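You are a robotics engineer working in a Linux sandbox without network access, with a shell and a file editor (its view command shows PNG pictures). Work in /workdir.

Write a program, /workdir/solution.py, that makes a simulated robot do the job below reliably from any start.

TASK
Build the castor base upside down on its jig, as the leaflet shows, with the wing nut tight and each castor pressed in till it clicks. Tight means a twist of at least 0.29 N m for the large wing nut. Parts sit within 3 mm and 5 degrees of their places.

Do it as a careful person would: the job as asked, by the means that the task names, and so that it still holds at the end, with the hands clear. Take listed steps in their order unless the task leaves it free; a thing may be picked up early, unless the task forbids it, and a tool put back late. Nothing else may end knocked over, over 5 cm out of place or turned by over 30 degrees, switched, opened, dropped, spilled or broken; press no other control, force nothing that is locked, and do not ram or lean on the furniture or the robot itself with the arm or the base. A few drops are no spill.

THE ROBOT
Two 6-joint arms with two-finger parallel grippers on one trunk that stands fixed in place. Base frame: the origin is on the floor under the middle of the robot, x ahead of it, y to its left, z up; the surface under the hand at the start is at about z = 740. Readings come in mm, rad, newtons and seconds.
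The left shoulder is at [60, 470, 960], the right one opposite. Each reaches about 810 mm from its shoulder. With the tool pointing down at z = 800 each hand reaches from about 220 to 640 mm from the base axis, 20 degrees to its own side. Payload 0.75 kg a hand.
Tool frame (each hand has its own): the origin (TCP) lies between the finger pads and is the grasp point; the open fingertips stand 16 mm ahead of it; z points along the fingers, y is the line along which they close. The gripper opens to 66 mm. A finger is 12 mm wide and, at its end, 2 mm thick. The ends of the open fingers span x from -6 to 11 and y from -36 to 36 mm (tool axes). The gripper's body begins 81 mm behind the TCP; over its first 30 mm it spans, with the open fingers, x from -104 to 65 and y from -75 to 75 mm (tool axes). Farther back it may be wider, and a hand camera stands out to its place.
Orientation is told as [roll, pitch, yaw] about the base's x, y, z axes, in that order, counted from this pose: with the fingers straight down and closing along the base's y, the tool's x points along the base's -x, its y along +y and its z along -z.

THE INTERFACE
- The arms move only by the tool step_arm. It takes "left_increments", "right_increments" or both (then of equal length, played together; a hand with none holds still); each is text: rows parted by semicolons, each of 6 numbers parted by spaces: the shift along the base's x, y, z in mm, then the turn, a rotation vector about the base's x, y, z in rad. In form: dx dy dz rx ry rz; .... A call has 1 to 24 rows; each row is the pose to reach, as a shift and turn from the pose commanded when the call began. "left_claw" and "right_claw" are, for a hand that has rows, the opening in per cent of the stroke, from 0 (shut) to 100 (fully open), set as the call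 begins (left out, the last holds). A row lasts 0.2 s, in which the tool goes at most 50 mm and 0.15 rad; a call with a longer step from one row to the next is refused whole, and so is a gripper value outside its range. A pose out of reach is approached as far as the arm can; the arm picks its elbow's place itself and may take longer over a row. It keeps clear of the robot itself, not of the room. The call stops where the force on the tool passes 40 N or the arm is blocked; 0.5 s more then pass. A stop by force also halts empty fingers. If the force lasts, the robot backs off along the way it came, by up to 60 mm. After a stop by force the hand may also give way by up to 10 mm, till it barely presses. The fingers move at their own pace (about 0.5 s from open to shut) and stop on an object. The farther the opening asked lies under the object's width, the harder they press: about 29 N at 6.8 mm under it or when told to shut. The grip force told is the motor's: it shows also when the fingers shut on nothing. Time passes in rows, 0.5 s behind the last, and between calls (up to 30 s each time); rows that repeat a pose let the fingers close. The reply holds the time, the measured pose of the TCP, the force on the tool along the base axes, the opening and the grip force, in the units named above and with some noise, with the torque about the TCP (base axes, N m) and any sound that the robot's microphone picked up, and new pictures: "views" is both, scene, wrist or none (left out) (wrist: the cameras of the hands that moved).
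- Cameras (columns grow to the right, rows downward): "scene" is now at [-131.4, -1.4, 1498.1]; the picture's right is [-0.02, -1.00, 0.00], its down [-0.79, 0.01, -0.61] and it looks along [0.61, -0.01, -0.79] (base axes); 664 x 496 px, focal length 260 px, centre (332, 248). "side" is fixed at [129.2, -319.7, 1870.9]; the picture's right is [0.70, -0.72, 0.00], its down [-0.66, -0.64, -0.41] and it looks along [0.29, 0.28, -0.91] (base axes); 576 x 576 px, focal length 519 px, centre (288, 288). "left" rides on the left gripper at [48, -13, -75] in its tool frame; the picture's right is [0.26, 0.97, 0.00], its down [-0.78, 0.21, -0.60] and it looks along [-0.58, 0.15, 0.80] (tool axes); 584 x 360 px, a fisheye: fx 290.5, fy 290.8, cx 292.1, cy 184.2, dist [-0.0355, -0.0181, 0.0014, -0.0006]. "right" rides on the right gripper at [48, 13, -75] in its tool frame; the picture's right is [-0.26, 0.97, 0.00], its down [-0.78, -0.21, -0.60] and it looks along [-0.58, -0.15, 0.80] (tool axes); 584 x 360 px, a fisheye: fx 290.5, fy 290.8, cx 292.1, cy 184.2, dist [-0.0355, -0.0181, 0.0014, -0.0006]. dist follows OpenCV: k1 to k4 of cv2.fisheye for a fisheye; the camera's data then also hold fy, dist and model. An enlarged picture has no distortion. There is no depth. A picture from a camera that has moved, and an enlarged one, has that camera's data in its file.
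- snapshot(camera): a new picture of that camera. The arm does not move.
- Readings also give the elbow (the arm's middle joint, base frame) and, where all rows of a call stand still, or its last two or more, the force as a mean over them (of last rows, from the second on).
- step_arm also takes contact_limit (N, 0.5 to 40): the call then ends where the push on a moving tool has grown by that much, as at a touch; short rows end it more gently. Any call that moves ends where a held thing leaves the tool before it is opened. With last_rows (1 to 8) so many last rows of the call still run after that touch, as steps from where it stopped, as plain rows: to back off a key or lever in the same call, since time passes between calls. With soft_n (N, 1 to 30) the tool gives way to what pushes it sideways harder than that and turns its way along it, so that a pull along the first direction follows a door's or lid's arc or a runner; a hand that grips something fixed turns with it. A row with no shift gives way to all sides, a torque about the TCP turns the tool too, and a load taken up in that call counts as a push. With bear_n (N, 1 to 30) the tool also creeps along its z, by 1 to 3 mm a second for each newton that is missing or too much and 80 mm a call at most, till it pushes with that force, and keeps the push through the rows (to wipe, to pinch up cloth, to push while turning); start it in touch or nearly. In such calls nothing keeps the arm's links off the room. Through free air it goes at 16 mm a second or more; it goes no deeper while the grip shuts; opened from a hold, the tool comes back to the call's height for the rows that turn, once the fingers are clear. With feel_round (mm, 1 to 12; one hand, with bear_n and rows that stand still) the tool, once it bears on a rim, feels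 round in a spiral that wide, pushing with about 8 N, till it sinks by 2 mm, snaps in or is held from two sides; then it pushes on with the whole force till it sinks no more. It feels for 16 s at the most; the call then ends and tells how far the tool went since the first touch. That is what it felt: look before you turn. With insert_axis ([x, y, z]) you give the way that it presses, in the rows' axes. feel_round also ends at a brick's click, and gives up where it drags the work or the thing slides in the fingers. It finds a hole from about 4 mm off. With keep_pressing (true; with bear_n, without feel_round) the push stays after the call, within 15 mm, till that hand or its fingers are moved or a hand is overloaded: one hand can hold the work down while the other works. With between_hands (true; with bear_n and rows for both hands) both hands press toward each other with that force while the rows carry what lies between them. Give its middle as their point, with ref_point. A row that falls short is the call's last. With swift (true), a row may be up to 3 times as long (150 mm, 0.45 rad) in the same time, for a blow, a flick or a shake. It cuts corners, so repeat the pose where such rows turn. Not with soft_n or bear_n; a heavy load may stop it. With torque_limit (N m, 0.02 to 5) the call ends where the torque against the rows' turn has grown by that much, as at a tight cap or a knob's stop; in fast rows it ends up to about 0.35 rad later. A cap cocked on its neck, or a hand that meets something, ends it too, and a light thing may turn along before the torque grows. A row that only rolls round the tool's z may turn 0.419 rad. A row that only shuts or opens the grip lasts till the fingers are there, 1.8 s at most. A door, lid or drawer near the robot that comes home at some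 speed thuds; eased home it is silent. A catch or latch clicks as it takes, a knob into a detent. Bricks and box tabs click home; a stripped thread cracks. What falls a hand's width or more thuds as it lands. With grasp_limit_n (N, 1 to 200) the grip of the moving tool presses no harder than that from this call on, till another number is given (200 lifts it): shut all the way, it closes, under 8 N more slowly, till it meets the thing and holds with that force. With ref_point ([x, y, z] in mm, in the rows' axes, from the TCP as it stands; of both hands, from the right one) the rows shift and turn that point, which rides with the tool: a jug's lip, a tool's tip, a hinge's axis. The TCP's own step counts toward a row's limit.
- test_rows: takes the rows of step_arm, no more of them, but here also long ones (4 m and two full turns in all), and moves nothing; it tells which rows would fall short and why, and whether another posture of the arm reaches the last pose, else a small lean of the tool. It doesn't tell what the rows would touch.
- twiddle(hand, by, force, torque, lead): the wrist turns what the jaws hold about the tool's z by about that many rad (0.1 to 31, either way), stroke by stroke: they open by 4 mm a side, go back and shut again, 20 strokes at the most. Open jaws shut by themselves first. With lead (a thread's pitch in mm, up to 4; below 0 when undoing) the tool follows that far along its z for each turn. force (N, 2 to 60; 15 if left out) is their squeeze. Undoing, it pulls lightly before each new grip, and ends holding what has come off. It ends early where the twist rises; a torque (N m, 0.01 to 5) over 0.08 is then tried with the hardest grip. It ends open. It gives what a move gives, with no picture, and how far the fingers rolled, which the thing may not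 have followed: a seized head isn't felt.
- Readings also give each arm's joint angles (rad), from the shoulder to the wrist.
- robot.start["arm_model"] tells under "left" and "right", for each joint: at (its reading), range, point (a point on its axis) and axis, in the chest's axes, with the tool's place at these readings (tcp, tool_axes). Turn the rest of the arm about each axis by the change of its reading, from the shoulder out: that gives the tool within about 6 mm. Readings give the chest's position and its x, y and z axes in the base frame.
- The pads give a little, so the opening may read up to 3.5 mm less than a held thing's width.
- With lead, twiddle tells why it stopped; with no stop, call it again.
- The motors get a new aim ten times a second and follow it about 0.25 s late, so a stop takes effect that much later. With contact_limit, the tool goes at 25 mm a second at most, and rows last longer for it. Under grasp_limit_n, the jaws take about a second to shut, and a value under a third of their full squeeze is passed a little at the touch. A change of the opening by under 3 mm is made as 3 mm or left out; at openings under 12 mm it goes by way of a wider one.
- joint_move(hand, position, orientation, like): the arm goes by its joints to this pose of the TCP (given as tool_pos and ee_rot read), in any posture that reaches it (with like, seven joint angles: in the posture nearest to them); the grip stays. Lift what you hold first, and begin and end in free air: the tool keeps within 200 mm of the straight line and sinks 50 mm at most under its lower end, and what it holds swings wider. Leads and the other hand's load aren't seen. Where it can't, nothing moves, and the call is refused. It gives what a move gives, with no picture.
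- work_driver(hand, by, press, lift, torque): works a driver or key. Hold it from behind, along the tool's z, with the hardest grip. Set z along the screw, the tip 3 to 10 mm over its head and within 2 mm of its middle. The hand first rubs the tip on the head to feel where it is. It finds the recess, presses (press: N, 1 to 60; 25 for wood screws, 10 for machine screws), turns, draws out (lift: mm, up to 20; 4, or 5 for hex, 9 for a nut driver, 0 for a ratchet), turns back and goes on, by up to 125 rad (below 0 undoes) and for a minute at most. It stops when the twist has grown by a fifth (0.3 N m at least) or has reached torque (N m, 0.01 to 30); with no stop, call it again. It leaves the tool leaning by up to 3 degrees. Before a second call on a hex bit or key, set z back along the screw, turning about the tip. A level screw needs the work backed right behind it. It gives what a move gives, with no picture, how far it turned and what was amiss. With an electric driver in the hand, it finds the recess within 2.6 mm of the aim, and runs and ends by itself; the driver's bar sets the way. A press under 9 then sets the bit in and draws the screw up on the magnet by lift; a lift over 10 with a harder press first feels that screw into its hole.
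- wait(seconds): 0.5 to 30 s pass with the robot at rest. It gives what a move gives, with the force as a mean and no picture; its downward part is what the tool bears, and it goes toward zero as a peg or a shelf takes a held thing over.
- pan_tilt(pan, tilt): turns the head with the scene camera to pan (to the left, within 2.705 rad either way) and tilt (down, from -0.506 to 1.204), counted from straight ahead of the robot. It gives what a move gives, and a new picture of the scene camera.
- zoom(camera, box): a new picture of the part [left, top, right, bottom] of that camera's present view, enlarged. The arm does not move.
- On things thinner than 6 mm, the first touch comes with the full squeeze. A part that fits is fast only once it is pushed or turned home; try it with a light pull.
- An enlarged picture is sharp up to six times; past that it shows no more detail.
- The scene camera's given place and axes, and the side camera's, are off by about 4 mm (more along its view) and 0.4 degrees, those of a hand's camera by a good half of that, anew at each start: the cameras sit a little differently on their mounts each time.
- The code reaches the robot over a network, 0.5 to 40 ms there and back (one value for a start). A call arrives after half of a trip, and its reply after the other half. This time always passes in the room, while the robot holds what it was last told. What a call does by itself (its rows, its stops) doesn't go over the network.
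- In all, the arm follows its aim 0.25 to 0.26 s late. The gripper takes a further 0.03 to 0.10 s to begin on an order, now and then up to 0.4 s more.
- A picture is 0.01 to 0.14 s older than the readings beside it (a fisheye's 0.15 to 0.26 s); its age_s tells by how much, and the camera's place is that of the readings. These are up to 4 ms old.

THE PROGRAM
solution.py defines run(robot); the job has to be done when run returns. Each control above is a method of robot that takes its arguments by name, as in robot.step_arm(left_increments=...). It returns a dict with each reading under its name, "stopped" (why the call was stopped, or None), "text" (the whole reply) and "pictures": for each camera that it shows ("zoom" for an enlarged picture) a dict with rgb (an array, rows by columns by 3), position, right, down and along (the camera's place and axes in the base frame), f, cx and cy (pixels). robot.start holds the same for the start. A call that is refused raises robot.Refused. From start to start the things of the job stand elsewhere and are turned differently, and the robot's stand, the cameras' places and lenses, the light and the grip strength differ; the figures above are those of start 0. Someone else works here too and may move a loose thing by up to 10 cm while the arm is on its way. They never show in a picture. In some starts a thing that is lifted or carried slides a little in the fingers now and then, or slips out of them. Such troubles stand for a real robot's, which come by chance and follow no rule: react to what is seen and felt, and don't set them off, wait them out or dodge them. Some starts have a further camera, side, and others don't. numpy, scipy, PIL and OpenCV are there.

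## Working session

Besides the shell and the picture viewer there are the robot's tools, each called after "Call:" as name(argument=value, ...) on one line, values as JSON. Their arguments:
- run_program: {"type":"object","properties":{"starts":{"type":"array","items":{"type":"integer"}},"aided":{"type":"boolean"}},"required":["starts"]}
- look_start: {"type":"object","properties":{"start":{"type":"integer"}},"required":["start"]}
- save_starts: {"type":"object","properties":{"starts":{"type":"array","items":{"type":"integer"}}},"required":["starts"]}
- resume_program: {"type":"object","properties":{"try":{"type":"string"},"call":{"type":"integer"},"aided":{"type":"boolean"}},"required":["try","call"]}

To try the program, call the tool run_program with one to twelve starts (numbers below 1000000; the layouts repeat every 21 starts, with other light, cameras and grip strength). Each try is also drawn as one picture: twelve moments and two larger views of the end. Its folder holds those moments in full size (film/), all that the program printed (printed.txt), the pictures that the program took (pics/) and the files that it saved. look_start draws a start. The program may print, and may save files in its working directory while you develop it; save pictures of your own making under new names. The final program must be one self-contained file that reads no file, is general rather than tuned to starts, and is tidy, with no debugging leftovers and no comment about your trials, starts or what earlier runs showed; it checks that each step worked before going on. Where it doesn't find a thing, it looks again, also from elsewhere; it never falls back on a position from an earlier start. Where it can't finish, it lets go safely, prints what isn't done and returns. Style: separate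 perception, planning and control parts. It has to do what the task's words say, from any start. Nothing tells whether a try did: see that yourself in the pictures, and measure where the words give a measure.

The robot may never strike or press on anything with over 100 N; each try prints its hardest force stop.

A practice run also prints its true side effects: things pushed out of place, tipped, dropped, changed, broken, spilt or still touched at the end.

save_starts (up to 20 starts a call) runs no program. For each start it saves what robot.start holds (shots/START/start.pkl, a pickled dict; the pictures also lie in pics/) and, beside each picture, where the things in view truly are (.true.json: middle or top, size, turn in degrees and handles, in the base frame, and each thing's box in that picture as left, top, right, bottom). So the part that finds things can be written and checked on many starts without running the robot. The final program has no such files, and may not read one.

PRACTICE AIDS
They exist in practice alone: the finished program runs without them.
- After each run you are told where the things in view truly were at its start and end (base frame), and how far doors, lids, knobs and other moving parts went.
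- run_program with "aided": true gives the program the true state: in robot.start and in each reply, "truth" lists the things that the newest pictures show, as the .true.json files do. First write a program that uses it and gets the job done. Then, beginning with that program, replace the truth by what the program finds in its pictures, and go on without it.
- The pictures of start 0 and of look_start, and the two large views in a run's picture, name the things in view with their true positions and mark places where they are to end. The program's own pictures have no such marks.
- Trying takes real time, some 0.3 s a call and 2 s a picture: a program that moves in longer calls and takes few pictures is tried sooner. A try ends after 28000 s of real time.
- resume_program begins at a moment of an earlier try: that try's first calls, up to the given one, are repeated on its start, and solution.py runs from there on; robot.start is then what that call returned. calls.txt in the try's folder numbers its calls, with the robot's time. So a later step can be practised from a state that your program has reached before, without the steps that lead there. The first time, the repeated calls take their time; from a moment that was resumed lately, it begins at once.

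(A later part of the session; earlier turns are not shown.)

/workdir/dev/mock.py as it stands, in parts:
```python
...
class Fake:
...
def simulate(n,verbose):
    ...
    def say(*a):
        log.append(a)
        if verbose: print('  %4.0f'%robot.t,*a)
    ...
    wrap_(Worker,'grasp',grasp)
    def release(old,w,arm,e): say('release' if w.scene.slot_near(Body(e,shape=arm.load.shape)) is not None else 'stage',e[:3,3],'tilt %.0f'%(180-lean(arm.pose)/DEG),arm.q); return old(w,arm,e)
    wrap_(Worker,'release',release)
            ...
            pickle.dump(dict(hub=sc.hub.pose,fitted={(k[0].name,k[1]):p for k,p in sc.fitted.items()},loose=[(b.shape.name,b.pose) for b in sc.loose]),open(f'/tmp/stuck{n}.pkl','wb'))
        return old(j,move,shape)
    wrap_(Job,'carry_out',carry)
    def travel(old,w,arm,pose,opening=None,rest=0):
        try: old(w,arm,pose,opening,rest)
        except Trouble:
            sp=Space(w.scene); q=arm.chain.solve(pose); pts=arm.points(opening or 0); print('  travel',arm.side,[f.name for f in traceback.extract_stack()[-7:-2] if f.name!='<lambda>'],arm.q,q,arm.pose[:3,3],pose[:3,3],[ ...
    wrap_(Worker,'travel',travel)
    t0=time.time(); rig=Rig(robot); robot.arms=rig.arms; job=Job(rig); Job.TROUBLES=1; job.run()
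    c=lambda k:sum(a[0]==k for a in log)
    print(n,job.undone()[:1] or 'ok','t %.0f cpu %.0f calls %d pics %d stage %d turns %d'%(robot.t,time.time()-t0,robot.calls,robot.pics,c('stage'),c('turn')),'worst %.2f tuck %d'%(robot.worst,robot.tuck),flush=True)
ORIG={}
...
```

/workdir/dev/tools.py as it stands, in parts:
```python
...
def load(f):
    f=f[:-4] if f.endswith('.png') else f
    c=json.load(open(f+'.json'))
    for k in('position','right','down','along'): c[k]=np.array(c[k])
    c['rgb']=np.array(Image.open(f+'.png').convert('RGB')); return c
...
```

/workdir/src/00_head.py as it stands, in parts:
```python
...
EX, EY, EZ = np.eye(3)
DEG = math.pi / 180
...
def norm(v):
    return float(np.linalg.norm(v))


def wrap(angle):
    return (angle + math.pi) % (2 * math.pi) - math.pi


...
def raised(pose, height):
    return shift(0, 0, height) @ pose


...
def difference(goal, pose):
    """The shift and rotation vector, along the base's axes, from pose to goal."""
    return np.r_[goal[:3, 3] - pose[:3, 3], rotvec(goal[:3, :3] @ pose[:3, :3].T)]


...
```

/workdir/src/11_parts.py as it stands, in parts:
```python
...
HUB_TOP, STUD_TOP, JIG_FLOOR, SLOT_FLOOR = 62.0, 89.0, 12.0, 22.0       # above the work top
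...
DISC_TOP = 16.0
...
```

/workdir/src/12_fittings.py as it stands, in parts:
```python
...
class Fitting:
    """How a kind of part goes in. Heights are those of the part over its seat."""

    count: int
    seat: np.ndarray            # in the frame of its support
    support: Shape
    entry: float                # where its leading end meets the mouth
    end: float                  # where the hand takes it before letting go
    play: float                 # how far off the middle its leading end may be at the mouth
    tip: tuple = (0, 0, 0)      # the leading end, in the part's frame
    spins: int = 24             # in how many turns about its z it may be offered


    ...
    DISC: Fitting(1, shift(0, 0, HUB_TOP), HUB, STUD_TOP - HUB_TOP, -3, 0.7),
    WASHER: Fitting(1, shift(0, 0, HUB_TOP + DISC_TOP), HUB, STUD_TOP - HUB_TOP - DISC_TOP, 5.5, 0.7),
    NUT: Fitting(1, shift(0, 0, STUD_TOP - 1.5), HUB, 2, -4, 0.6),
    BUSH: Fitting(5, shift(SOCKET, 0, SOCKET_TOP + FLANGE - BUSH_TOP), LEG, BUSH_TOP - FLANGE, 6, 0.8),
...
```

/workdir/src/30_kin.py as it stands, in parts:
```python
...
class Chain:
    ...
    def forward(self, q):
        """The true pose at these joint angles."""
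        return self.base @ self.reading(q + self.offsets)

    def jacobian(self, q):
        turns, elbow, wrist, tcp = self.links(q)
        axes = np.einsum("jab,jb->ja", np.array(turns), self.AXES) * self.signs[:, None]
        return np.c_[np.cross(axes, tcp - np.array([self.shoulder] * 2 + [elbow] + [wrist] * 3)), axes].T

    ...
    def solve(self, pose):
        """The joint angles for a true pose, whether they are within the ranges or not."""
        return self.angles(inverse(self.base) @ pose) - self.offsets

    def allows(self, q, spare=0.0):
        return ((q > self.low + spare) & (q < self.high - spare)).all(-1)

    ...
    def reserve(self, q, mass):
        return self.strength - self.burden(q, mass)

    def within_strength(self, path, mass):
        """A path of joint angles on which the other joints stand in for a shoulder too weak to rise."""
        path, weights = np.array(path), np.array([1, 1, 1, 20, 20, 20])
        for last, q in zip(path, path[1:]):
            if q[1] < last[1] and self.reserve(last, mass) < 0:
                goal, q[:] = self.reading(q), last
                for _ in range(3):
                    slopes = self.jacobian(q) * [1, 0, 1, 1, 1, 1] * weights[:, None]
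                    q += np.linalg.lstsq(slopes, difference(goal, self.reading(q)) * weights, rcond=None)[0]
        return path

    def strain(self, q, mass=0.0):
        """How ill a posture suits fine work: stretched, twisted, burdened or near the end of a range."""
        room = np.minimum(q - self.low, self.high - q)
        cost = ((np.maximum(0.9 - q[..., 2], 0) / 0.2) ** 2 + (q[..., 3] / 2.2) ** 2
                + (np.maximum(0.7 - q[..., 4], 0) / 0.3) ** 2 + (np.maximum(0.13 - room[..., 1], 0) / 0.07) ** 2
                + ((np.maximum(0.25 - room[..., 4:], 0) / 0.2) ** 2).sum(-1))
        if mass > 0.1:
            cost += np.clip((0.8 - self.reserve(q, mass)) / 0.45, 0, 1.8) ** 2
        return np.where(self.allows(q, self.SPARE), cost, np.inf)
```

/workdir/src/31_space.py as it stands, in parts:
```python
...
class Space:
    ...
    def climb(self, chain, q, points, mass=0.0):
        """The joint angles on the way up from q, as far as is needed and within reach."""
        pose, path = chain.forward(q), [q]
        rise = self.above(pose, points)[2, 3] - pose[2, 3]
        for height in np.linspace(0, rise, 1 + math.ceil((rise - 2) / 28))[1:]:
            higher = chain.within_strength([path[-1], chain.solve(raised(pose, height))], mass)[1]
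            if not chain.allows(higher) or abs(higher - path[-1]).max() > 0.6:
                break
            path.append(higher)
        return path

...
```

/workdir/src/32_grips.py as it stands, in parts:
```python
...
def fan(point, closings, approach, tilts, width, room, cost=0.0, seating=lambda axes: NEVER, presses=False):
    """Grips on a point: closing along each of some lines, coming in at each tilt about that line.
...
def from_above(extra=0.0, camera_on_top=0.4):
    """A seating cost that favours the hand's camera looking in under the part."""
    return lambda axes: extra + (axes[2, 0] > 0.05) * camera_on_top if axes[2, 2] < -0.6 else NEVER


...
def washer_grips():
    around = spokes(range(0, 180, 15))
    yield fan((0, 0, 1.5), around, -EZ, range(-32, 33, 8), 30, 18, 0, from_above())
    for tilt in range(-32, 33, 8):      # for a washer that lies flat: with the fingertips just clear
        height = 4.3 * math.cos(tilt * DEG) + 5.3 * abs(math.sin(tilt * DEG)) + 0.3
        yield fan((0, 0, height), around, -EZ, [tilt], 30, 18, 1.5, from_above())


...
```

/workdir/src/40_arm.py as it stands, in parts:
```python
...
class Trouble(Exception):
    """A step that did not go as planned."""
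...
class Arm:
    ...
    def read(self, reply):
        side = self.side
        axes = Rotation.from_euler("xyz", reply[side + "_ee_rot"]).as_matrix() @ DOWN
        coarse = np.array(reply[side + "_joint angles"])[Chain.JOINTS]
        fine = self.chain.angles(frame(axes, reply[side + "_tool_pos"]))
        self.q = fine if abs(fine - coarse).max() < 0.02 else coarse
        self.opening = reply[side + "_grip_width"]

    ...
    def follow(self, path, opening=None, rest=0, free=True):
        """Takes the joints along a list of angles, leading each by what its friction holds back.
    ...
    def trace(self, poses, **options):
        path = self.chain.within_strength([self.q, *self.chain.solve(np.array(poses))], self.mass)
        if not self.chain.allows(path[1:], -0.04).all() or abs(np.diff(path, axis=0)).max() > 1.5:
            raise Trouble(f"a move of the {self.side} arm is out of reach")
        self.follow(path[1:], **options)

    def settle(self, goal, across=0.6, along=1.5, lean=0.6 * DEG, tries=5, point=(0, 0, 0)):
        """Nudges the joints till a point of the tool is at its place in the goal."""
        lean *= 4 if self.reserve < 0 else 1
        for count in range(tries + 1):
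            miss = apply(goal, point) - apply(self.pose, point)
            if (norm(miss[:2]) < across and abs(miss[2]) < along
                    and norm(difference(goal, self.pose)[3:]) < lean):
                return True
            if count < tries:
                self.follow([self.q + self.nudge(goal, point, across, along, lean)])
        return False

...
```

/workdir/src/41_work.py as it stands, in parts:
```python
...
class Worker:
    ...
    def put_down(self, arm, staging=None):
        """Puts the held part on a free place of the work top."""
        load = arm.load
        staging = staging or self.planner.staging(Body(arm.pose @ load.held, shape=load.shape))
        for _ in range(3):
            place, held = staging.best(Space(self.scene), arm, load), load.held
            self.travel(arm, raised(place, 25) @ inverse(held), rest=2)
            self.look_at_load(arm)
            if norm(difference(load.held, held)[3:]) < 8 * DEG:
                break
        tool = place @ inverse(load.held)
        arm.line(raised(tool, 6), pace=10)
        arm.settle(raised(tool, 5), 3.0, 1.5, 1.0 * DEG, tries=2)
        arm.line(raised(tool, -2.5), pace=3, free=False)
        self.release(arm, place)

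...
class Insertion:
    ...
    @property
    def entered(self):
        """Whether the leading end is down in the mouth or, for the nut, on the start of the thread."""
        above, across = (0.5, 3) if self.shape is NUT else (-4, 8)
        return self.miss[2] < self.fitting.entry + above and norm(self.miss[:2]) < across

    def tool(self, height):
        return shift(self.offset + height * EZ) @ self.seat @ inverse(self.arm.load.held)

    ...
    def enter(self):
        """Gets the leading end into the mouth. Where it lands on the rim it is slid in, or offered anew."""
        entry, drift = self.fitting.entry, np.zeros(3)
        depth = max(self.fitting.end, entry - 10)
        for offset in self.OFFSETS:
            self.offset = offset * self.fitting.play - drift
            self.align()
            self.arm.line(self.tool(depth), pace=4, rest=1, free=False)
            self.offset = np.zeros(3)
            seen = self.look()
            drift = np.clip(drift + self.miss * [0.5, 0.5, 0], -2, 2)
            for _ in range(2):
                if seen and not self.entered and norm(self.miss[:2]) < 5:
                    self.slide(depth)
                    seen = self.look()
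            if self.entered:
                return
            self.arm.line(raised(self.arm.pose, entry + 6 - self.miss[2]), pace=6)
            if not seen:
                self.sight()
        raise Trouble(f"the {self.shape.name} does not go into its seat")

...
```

View /workdir/viz/a.png

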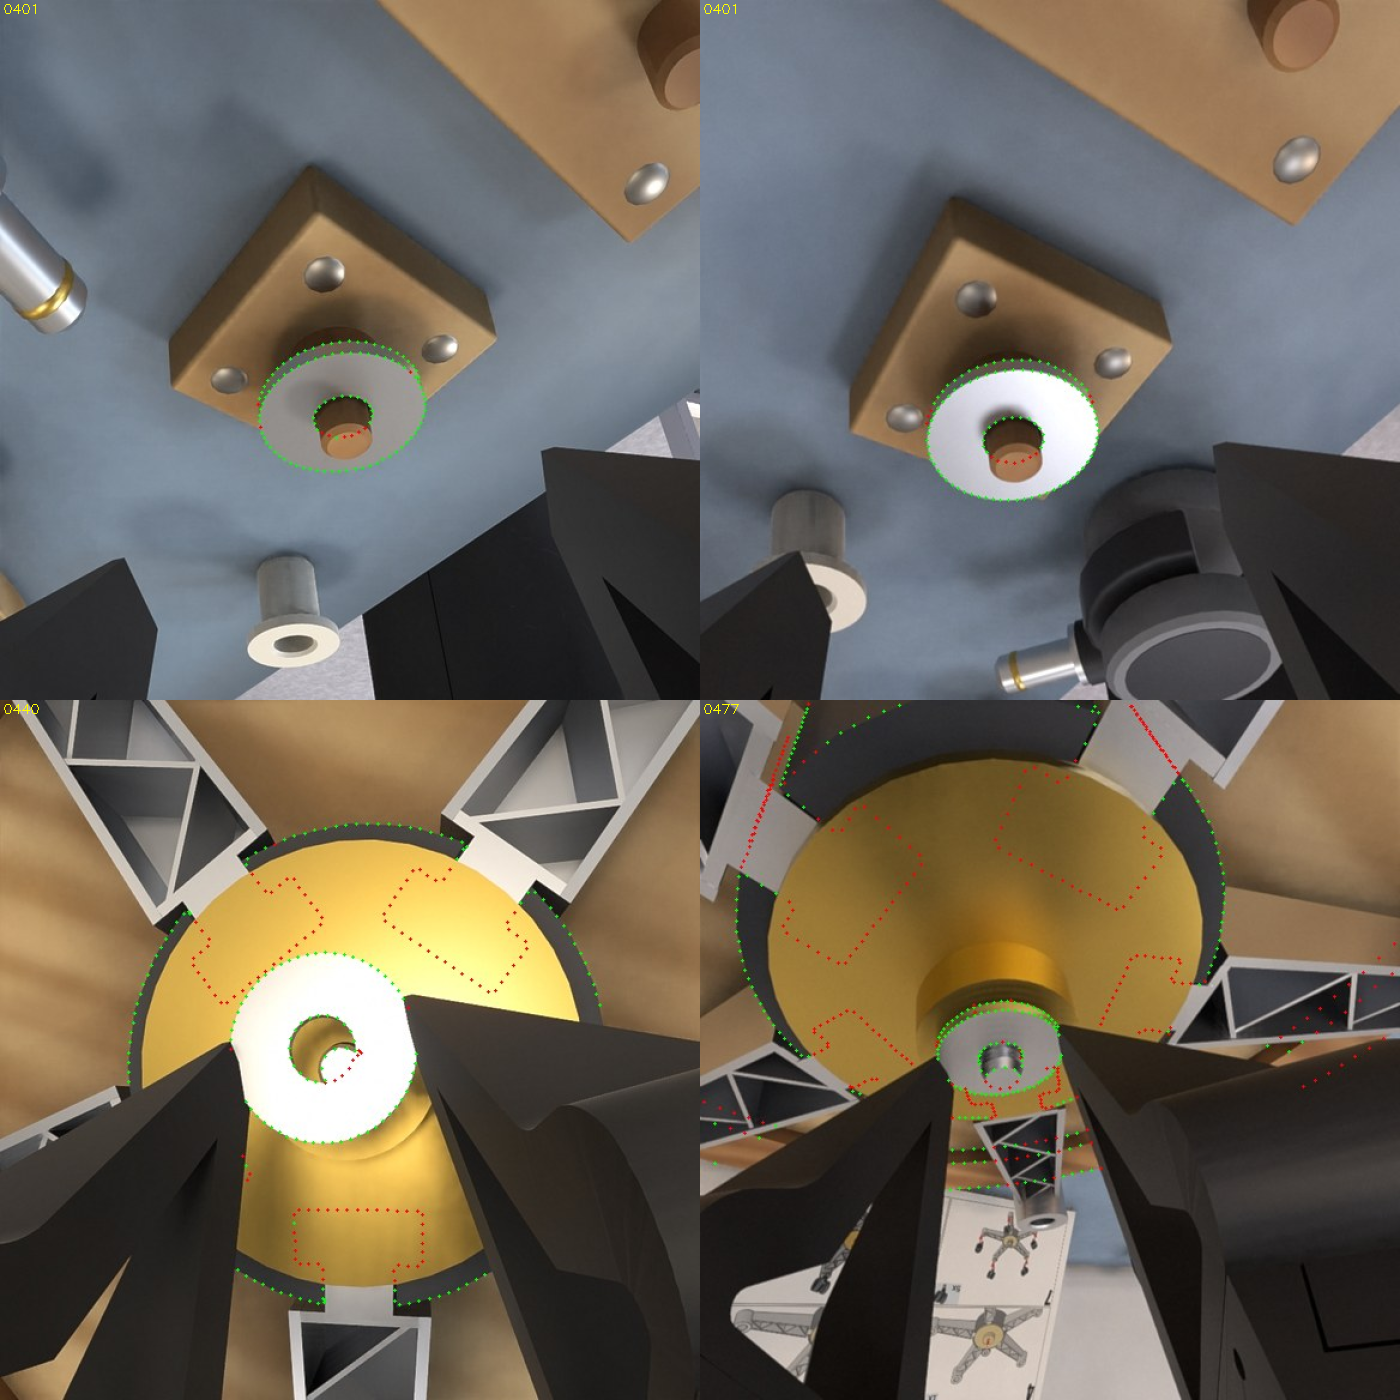

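```bash
cd /workdir && for d in runs/02[6-9]* runs/035*; do [ -f $d/notes.txt ] && awk -v d=$d '/MOVE/{w=($0~/washer/); c=0} w&&/ grasp /{print d, $0} w&&/find_load/&&!c++{print "      ",$0} w&&/STOP/{print "   STOP"}' $d/notes.txt; done | sed 's/  */ /g; s/ cpu.*//' | cut -c1-190; sed -n 30,52p src/11_parts.py; grep -n "def stand_shape" -A10 src/11_parts.py
```

```text
runs/026_start2 [391 442s] grasp 166 tilt 17 q [ 0.39 0.38 2.18 0.42 0.72 -2.24] miss [ 0.5 -0.8 0.7 -0.7 -0.1 -0.1] width 28.5 of 30.0 F [0.8 0.8 0. ]
 [394 447s] find_load washer s0.75 n111 d[ 0.2 0. -0.1 0.9 0.9 0. ]
runs/029_start21 [389 410s] grasp 385 tilt 24 q [ 0.51 0.55 1.86 0.35 1.09 -2.58] miss [-0.3 -0.1 0.5 -0.1 0.1 0.4] width 27.8 of 30.0 F [0.9 0. 6.1]
 [392 416s] find_load washer s0.74 n104 d[ 0. -0.3 -0.3 -0.8 -0.7 -0. ]
runs/029_start28 [817 822s] grasp 83 tilt 9 q [ 0.5 0.34 2.22 -0.23 0.72 2.48] miss [-0.3 0.8 1.9 0.2 -0.3 -0.1] width 28.1 of 30.0 F [2.9 1.2 6. ]
 [820 829s] find_load washer s0.80 n110 d[0.2 0. 0.3 0.3 0.8 0. ]
runs/029_start37 [535 585s] grasp 286 tilt 16 q [ 0.46 0.4 2.09 0.23 0.85 -2.58] miss [ 0.8 -0.4 -0.4 0.9 -0.2 -0.5] width 27.8 of 30.0 F [0.4 0.2 0.4]
 [538 591s] find_load washer s0.75 n100 d[-0.1 0.3 0. 0.5 0.4 -0. ]
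runs/035_start24 [408 451s] grasp 260 tilt 24 q [ 0.3 0.55 1.84 0.38 1.05 -2.52] miss [-3.3 1.9 -2.1 -0.1 0.3 1. ] width 8.8 of 30.0 F [-1.2 -1.2 0.5]
runs/035_start24 [437 475s] grasp 263 tilt 25 q [0.34 0.61 1.75 0.28 1.15 0.46] miss [ 0.5 0. -0.3 0.3 -0.7 -0.2] width 27.7 of 30.0 F [-1.7 -1. -0.3]
 STOP
runs/035_start24 [464 502s] grasp 246 tilt 25 q [ 0.61 0.6 1.81 0.36 0.33 -0.57] miss [-0.7 -0.4 -0. -0.3 0.5 0.4] width 27.9 of 30.0 F [-0.6 -0.3 -0.5]
 [469 509s] find_load washer s0.77 n103 d[ 1.6 1.2 0.1 -0. -0.4 0. ]
runs/035_start34 [406 456s] grasp 236 tilt 32 q [ 0.39 0.64 1.73 0.45 1.14 -2.47] miss [-2.4 1.1 -2.5 -0.2 -0.3 0.1] width 8.8 of 30.0 F [-3.3 -3.4 5.1]
runs/035_start34 [434 480s] grasp 410 tilt 33 q [0.53 0.82 1.4 0.12 1.46 0.26] miss [-1.6 0.6 0.7 -0.1 0.2 -0.1] width 27.9 of 30.0 F [-1.3 -0.7 0.5]
 [440 491s] find_load washer s0.77 n76 d[ 0.1 0.2 1. -0.3 1.3 0. ]
runs/035_start39 [358 430s] grasp 262 tilt 24 q [ 0.34 0.57 1.82 0.31 1.08 -2.6 ] miss [ 0.5 -0.2 -0.1 -0.2 -0.1 -0.1] width 27.7 of 30.0 F [-2.9 -0.1 0.1]
 [363 438s] find_load washer s0.77 n104 d[-0.5 -0.6 0.3 1. 1.2 0. ]
    hub.ring(172.4, JIG_FLOOR, facing=-1, outward=-1)
    hub.ring(215.6, 0, facing=-1)
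    return hub


def finger_shape(side):
    """One finger, in the tool's axes, where it stands when the gripper is shut."""
    finger = Shape(1.5)
    near, far, heel, apex, knee, back, ridge = np.array(
        [(8.5, 0.35, 16.65), (-0.95, 0, 15.85), (-22.2, 5.75, -45), (2.3, 1.65, 0),
         (10.35, 5.4, -40), (8.5, 1.9, 16.65), (18.45, 20.15, -30)]) * [1, side, 1]
    for a, b in ((near, far), (far, heel), (apex, knee), (back, ridge)):
        finger.line(a, b, -side * EY, -side * EY)
    root = np.array([(27, 6, -45), (27, 20, -45), (-22, 20, -45), (-1, 2, 16)]) * [1, side, 1]
    finger.solids.append(Solid([near, far, heel, back, ridge, *root]))
    return finger


PAD = np.array([3.8, 0.0, 12.0])            # where the fingers bear on a thing, in the tool's frame
TIP = np.array([3.8, 0.0, 16.2])
FINGERS = {side: finger_shape(side) for side in (1, -1)}
HUB = hub_shape()

159:def stand_shape():
160-    """The washer's stand."""
161-    stand = Shape(2.0, "stand")
162-    stand.board(21.85, 21.85, 0, 11.75)
163-    stand.wall(11.5, 11.75, WASHER_REST)
164-    stand.drum(11.5, 11.75, WASHER_REST)
165-    stand.ring(4.6, 30.3)
166-    stand.drum(4.6, WASHER_REST, 30.3, sides=10)
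167-    return stand
168-
169-
```

```bash
cd /workdir && python3 - <<'EOF'
def sub(f,a,b,c=1):
    s=open('src/'+f).read(); assert s.count(a)==1,(f,a,s.count(a)); open('src/'+f,'w').write(s.replace(a,b))
def between(f,a,b,new):
    s=open('src/'+f).read(); assert s.count(a)==1,(a,s.count(a)); i=s.index(a); j=s.index(b,i); open('src/'+f,'w').write(s[:i]+new+s[j:])
between('30_kin.py','    def within_strength(','    def strain(','''    def toward(self, pose, last, mass):
        """The joint angles for a pose, coming from others near them.

        Where a joint is at the end of its range or strength the rest stand in, and the tool leans.
        """
        q, weights = last + wrap(self.solve(pose) - last), np.array([1, 1, 1, 20, 20, 20])
        low, high = np.minimum(self.low - 0.03, last), np.maximum(np.minimum(self.high + 0.03, self.stops[1]), last)
        low[1] = last[1] if self.reserve(last, mass) < 0 else low[1]
        free = (q >= low) & (q <= high)
        if not free.all():
            q = np.where(free, last, np.clip(q, low, high))
            for _ in range(4):
                slopes = self.jacobian(q) * free * weights[:, None]
                step = np.linalg.lstsq(slopes, difference(pose, self.forward(q)) * weights, rcond=None)[0]
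                q = np.clip(q + np.clip(step, -0.3, 0.3), low, high)
        return q

''')
sub('30_kin.py','(np.maximum(0.9 - q[..., 2], 0) / 0.2) ** 2','(np.maximum(1.15 - q[..., 2], 0) / 0.34) ** 2')
sub('31_space.py','''            higher = chain.within_strength([path[-1], chain.solve(raised(pose, height))], mass)[1]
            if not chain.allows(higher) or abs(higher - path[-1]).max() > 0.6:
''','''            higher = chain.toward(raised(pose, height), path[-1], mass)
            miss = difference(chain.forward(higher), raised(pose, height))
            if norm(miss[:3]) > 8 or abs(higher - path[-1]).max() > 0.6:
''')
between('40_arm.py','        path = self.chain.within_strength(','    def settle(','''        """Takes the tool through some poses that lie close together."""
        path = [self.q]
        for pose in poses:
            path.append(self.chain.toward(pose, path[-1], self.mass))
            miss = difference(pose, self.chain.forward(path[-1]))
            if norm(miss[:3]) > 4 or norm(miss[3:]) > 12 * DEG or abs(path[-1] - path[-2]).max() > 1.5:
                raise Trouble(f"a move of the {self.side} arm is out of reach")
        self.follow(path[1:], **options)

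''')
W='41_work.py'
sub(W,'''            if norm(difference(load.held, held)[3:]) < 8 * DEG:
                break
        insertion.enter()''','''            if norm(difference(load.held, held)[3:]) < 4 * DEG:
                break
        insertion.enter()''')
between(W,'    def entered(self):','    def tool(self, height)','''    def entered(self):
        entry, bite = self.fitting.entry, self.fitting.bite
        return self.miss[2] < entry - bite and norm(self.miss[:2]) < max(2 * bite, 3)

''')
sub(W,'depth = max(self.fitting.end, entry - 10)','depth = entry - self.fitting.bite - 6')
sub('12_fittings.py','''    tip: tuple''','''    bite: float = 4.0           # how far past the mouth it has to go to count as entered
    tip: tuple''')
sub('12_fittings.py','STUD_TOP - HUB_TOP - DISC_TOP, 5.5, 0.7)','STUD_TOP - HUB_TOP - DISC_TOP, 7.5, 0.7, bite=2)')
sub('12_fittings.py','HUB, 2, -4, 0.6)','HUB, 2, -4, 0.6, bite=-0.5)')
sub('32_grips.py','yield fan((0, 0, 1.5), around, -EZ, range(-32, 33, 8), 30, 18, 0, from_above())','yield fan((0, 0, -0.3), around, -EZ, range(-32, 33, 8), 30, 18, 0, from_above())')
EOF
grep -n "def finish" -A16 src/41_work.py; cd dev; python3 - <<'EOF'
s=open('mock.py').read()
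s=s.replace("def release(old,w,arm,e): say(","def release(old,w,arm,e): Q2.setdefault(arm.load.shape.name[:4],[]).append(round(float(arm.q[2]),2)); say(")
s=s.replace("    t0=time.time(); rig=","    Q2={}; t0=time.time(); rig=")
s=s.replace("'worst %.2f tuck %d'%(robot.worst,robot.tuck),flush","'tuck %d'%robot.tuck,{k:min(v) for k,v in Q2.items()},flush")
open('mock.py','w').write(s)
EOF
./all.sh
```

```text
203:    def finish(self, insertion):
204-        """Takes a part the rest of the way into its seat, lets go and checks that it sits."""
205-        arm, shape = insertion.arm, insertion.shape
206-        if arm.load.presses:
207-            clicked = insertion.press()
208-        else:
209-            clicked = False
210-            arm.line(insertion.tool(insertion.fitting.end), pace=6, free=False)
211-        view, body = self.release(arm, insertion.seat)
212-        slot = self.observer.seated_slot(view, body)
213-        if slot is None:
214-            raise Replan
215-        if clicked or shape is not CASTOR:
216-            self.scene.adopt(body, slot)
217-
218-    def carry_out(self, move):
219-        """Takes a loose part to its seat or to a staging place. One that sits already is left there."""
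0 ok t 854 cpu 31 calls 540 pics 125 stage 5 turns 8 tuck 0 {'bush': 1.05, 'leg': 0.95, 'cast': 0.99, 'clam': 1.16, 'wash': 0.82, 'wing': 1.14}
1 ok t 859 cpu 32 calls 553 pics 129 stage 7 turns 6 tuck 0 {'bush': 0.93, 'leg': 0.76, 'cast': 1.06, 'clam': 1.2, 'wash': 0.94, 'wing': 1.17}
2 ok t 844 cpu 31 calls 533 pics 123 stage 5 turns 6 tuck 0 {'bush': 0.9, 'leg': 1.0, 'cast': 0.99, 'clam': 1.25, 'wash': 1.16, 'wing': 0.92}
3 ok t 939 cpu 30 calls 576 pics 128 stage 6 turns 8 tuck 2 {'cast': 1.08, 'leg': 0.93, 'clam': 1.16, 'wash': 1.05, 'wing': 1.05, 'bush': 0.73}
4 ok t 1024 cpu 48 calls 642 pics 141 stage 10 turns 9 tuck 0 {'bush': 0.99, 'leg': 1.0, 'cast': 1.09, 'clam': 1.11, 'wash': 1.06, 'wing': 1.06}
5 ok t 907 cpu 33 calls 569 pics 126 stage 4 turns 12 tuck 1 {'leg': 1.05, 'clam': 1.12, 'wash': 0.67, 'wing': 0.81, 'bush': 1.11, 'cast': 0.98}
6 ok t 902 cpu 32 calls 561 pics 126 stage 5 turns 9 tuck 0 {'bush': 0.9, 'leg': 1.04, 'clam': 1.14, 'wash': 1.03, 'wing': 1.08, 'cast': 1.06}
7 ok t 831 cpu 27 calls 521 pics 121 stage 4 turns 7 tuck 0 {'bush': 0.87, 'leg': 0.93, 'cast': 1.09, 'clam': 1.29, 'wash': 0.94, 'wing': 1.17}
8 ok t 894 cpu 33 calls 568 pics 131 stage 7 turns 8 tuck 0 {'bush': 1.06, 'leg': 0.99, 'clam': 1.19, 'wash': 0.83, 'wing': 1.07, 'cast': 1.08}
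9 ok t 852 cpu 32 calls 549 pics 127 stage 6 turns 7 tuck 0 {'bush': 1.17, 'leg': 0.92, 'clam': 1.2, 'wash': 0.83, 'wing': 1.07, 'cast': 1.16}
10 ok t 845 cpu 26 calls 524 pics 123 stage 5 turns 6 tuck 0 {'bush': 0.65, 'leg': 0.92, 'clam': 1.24, 'wash': 1.0, 'wing': 1.06, 'cast': 1.04}
11 ok t 1004 cpu 40 calls 628 pics 139 stage 10 turns 7 tuck 1 {'bush': 0.87, 'leg': 0.94, 'cast': 1.01, 'clam': 1.51, 'wash': 1.12, 'wing': 1.02}
12 ok t 862 cpu 32 calls 544 pics 126 stage 6 turns 6 tuck 0 {'bush': 0.91, 'leg': 0.88, 'clam': 1.33, 'wash': 0.94, 'wing': 1.04, 'cast': 1.12}
13 ok t 934 cpu 30 calls 582 pics 126 stage 4 turns 12 tuck 0 {'cast': 1.02, 'leg': 1.06, 'clam': 1.09, 'wash': 0.7, 'wing': 0.94, 'bush': 0.89}
14 ok t 865 cpu 34 calls 545 pics 126 stage 6 turns 6 tuck 0 {'bush': 1.06, 'leg': 1.01, 'clam': 1.26, 'wash': 0.98, 'wing': 1.13, 'cast': 1.17}
15 ok t 903 cpu 37 calls 570 pics 130 stage 7 turns 7 tuck 0 {'bush': 1.06, 'leg': 0.94, 'cast': 1.08, 'clam': 1.18, 'wash': 1.1, 'wing': 1.11}
16 ok t 954 cpu 40 calls 590 pics 132 stage 8 turns 6 tuck 0 {'bush': 0.89, 'leg': 0.96, 'cast': 0.9, 'clam': 1.15, 'wash': 1.14, 'wing': 0.95}
17 ok t 849 cpu 30 calls 538 pics 126 stage 6 turns 6 tuck 0 {'bush': 0.88, 'wing': 1.17, 'leg': 0.92, 'cast': 1.06, 'clam': 1.35, 'wash': 1.14}
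18 ok t 849 cpu 21 calls 525 pics 119 stage 3 turns 8 tuck 0 {'leg': 1.0, 'cast': 1.07, 'clam': 1.19, 'wash': 0.82, 'wing': 0.82, 'bush': 1.0}
19 ok t 828 cpu 26 calls 528 pics 122 stage 4 turns 8 tuck 0 {'bush': 1.06, 'leg': 0.92, 'clam': 1.13, 'wash': 0.83, 'wing': 1.14, 'cast': 1.05}
```

```bash
cd /workdir; ls; wc -l src/*; ls runs | tail -8; cat dev/mk.sh
```

```text
__pycache__
dev
pics
runs
shots
solution.py
src
start0
viz
   125 src/00_head.py
   130 src/10_shape.py
   228 src/11_parts.py
    34 src/12_fittings.py
   212 src/20_fit.py
    48 src/21_relief.py
   151 src/22_search.py
   228 src/23_survey.py
   109 src/24_scene.py
   230 src/25_observer.py
    82 src/26_calib.py
   110 src/30_kin.py
   146 src/31_space.py
   104 src/32_grips.py
   296 src/33_plan.py
   277 src/40_arm.py
   470 src/41_work.py
   141 src/90_job.py
  3121 total
031_start26
032_start26
033_start26
034_start26
035_start24
035_start34
035_start39
035_start47
#!/bin/bash
# debug build; args = python lines appended (RESUME=..., UNTIL=...)
cd /workdir; (cat src/*.py dev/store.py dev/dbg.py; for a in "$@"; do echo "$a"; done) > solution.py; python3 -m py_compile solution.py && echo built
```

```bash
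cd /workdir; cat src/90_job.py
```

```text
# ======================================================================================
# The job
# ======================================================================================

class Job:
    """Works through the leaflet, one checked step at a time."""

    STEPS, TROUBLES = 120, 20       # after so many the job is given up

    def __init__(self, rig):
        self.rig = rig
        for arm in rig.arms:
            arm.sync()
            arm.follow([arm.chain.solve(park_pose(arm.chain))], arm.STROKE)
        hub = find_hub(rig.head_view()) or find_hub(rig.head_view())
        if hub is None:
            raise Trouble("the hub on its jig is not to be seen")
        self.worker = Worker(rig, Scene(hub))
        self.worker.calibrate()
        self.scene, self.planner = self.worker.scene, self.worker.planner
        self.scene.start()
        self.surveyed = None        # the stage in which the head last looked over the work top
        self.steps = self.troubles = 0
        self.returns = 0            # the pushes so far to turn the hub back as it stood
        self.upset = False

    def run(self):
        while self.steps < self.STEPS and self.troubles < self.TROUBLES:
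            self.steps += 1
            try:
                if not self.step():
                    return
            except Replan:
                continue
            except Mislaid as mislaid:
                self.planner.hints.append(mislaid.body.centre)
                self.surveyed = None
            except Trouble as trouble:
                print(f"Trying again: {trouble}.")
                self.troubles, self.upset, self.surveyed = self.troubles + 1, True, None

    def step(self):
        """Does the next thing that is to be done; tells whether there was any."""
        scene, worker = self.scene, self.worker
        shape = scene.next_shape()
        stage = {BUSH: "bushes", CASTOR: "castors", None: "end"}.get(shape, "base")
        if self.upset:
            worker.recover()
            self.upset = False
        elif (NUT, 0) in scene.fitted and not scene.tight and self.surveyed:
            worker.tighten()
        elif self.surveyed != stage:
            worker.survey()
            self.surveyed = stage
        elif shape is not None:
            return self.fit_one(shape)
        elif abs(scene.turned) > 2.5 * DEG and self.returns < 8:
            self.returns += 1
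            self.turn_hub(-scene.turned)
        else:
            worker.park()
            return False
        return True

    def fit_one(self, shape):
        """Takes a step toward fitting one part of a kind; tells whether any such part was found."""
        scene, planner = self.scene, self.planner
        bodies = self.find(shape)
        if not bodies:
            return False
        sitting = [body for body in scene.riders() if body.shape is shape]
        blocking = scene.in_the_way() if shape is LEG else []
        others = [body for body in blocking if body not in bodies]
        if sitting and (move := planner.fitting_move(sitting)):
            self.carry_out(move, shape)
        elif others:
            self.clear(others[0])
        elif angle := planner.hub_turn(bodies):
            self.turn_hub(angle)
        else:
            self.carry_out(planner.fitting_move(blocking or bodies) or self.uncover(blocking or bodies), shape)
        return True

    def uncover(self, bodies):
        """Turns the legs out of the way to one of some parts; gives a move that takes it, or None."""
        choice = self.planner.freeing_turn(bodies)
        if choice is None:
            return None
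        body, angle = choice
        self.worker.turn_hub(angle)
        return self.planner.fitting_move([body]) or self.planner.clearing_move(body)

    def find(self, shape):
        """The loose parts of a kind. If none is known, the hands' cameras search the work top."""
        for point in self.planner.search_points():
            if any(body.shape is shape for body in self.scene.loose):
                break
            self.worker.inspect(point)
        return [body for body in self.scene.loose if body.shape is shape]

    def turn_hub(self, angle):
        blocking = [body for body in self.scene.in_the_way() if body not in self.scene.riders()]
        if blocking:
            self.clear(blocking[0])
        else:
            self.worker.turn_hub(angle)

    def clear(self, body):
        self.carry_out(self.planner.clearing_move(body) or self.planner.freeing_move([body]), body.shape)

    def carry_out(self, move, shape):
        if move is None:
            raise Trouble(f"no way was found to take the {shape.name}")
        self.worker.carry_out(move)

    def undone(self):
        """What is still to do, in words."""
        counts = {shape.name: len(self.scene.empty(shape)) for shape in FITTINGS}
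        return ([f"{count} x {name} not fitted" for name, count in counts.items() if count]
                + ["wing nut not tight"] * (not self.scene.tight))

    def stand_down(self):
        """Leaves the hands empty and clear of the work."""
        for _ in range(3):
            with contextlib.suppress(Trouble):
                self.worker.recover()
                self.worker.park()
                return


def run(robot):
    try:
        job = Job(Rig(robot))
    except Trouble as trouble:
        print(f"Nothing is built: {trouble}.")
        return
    job.run()
    job.stand_down()
    print("Not done: " + "; ".join(job.undone()) + "." if job.undone() else "The castor base is built.")
```

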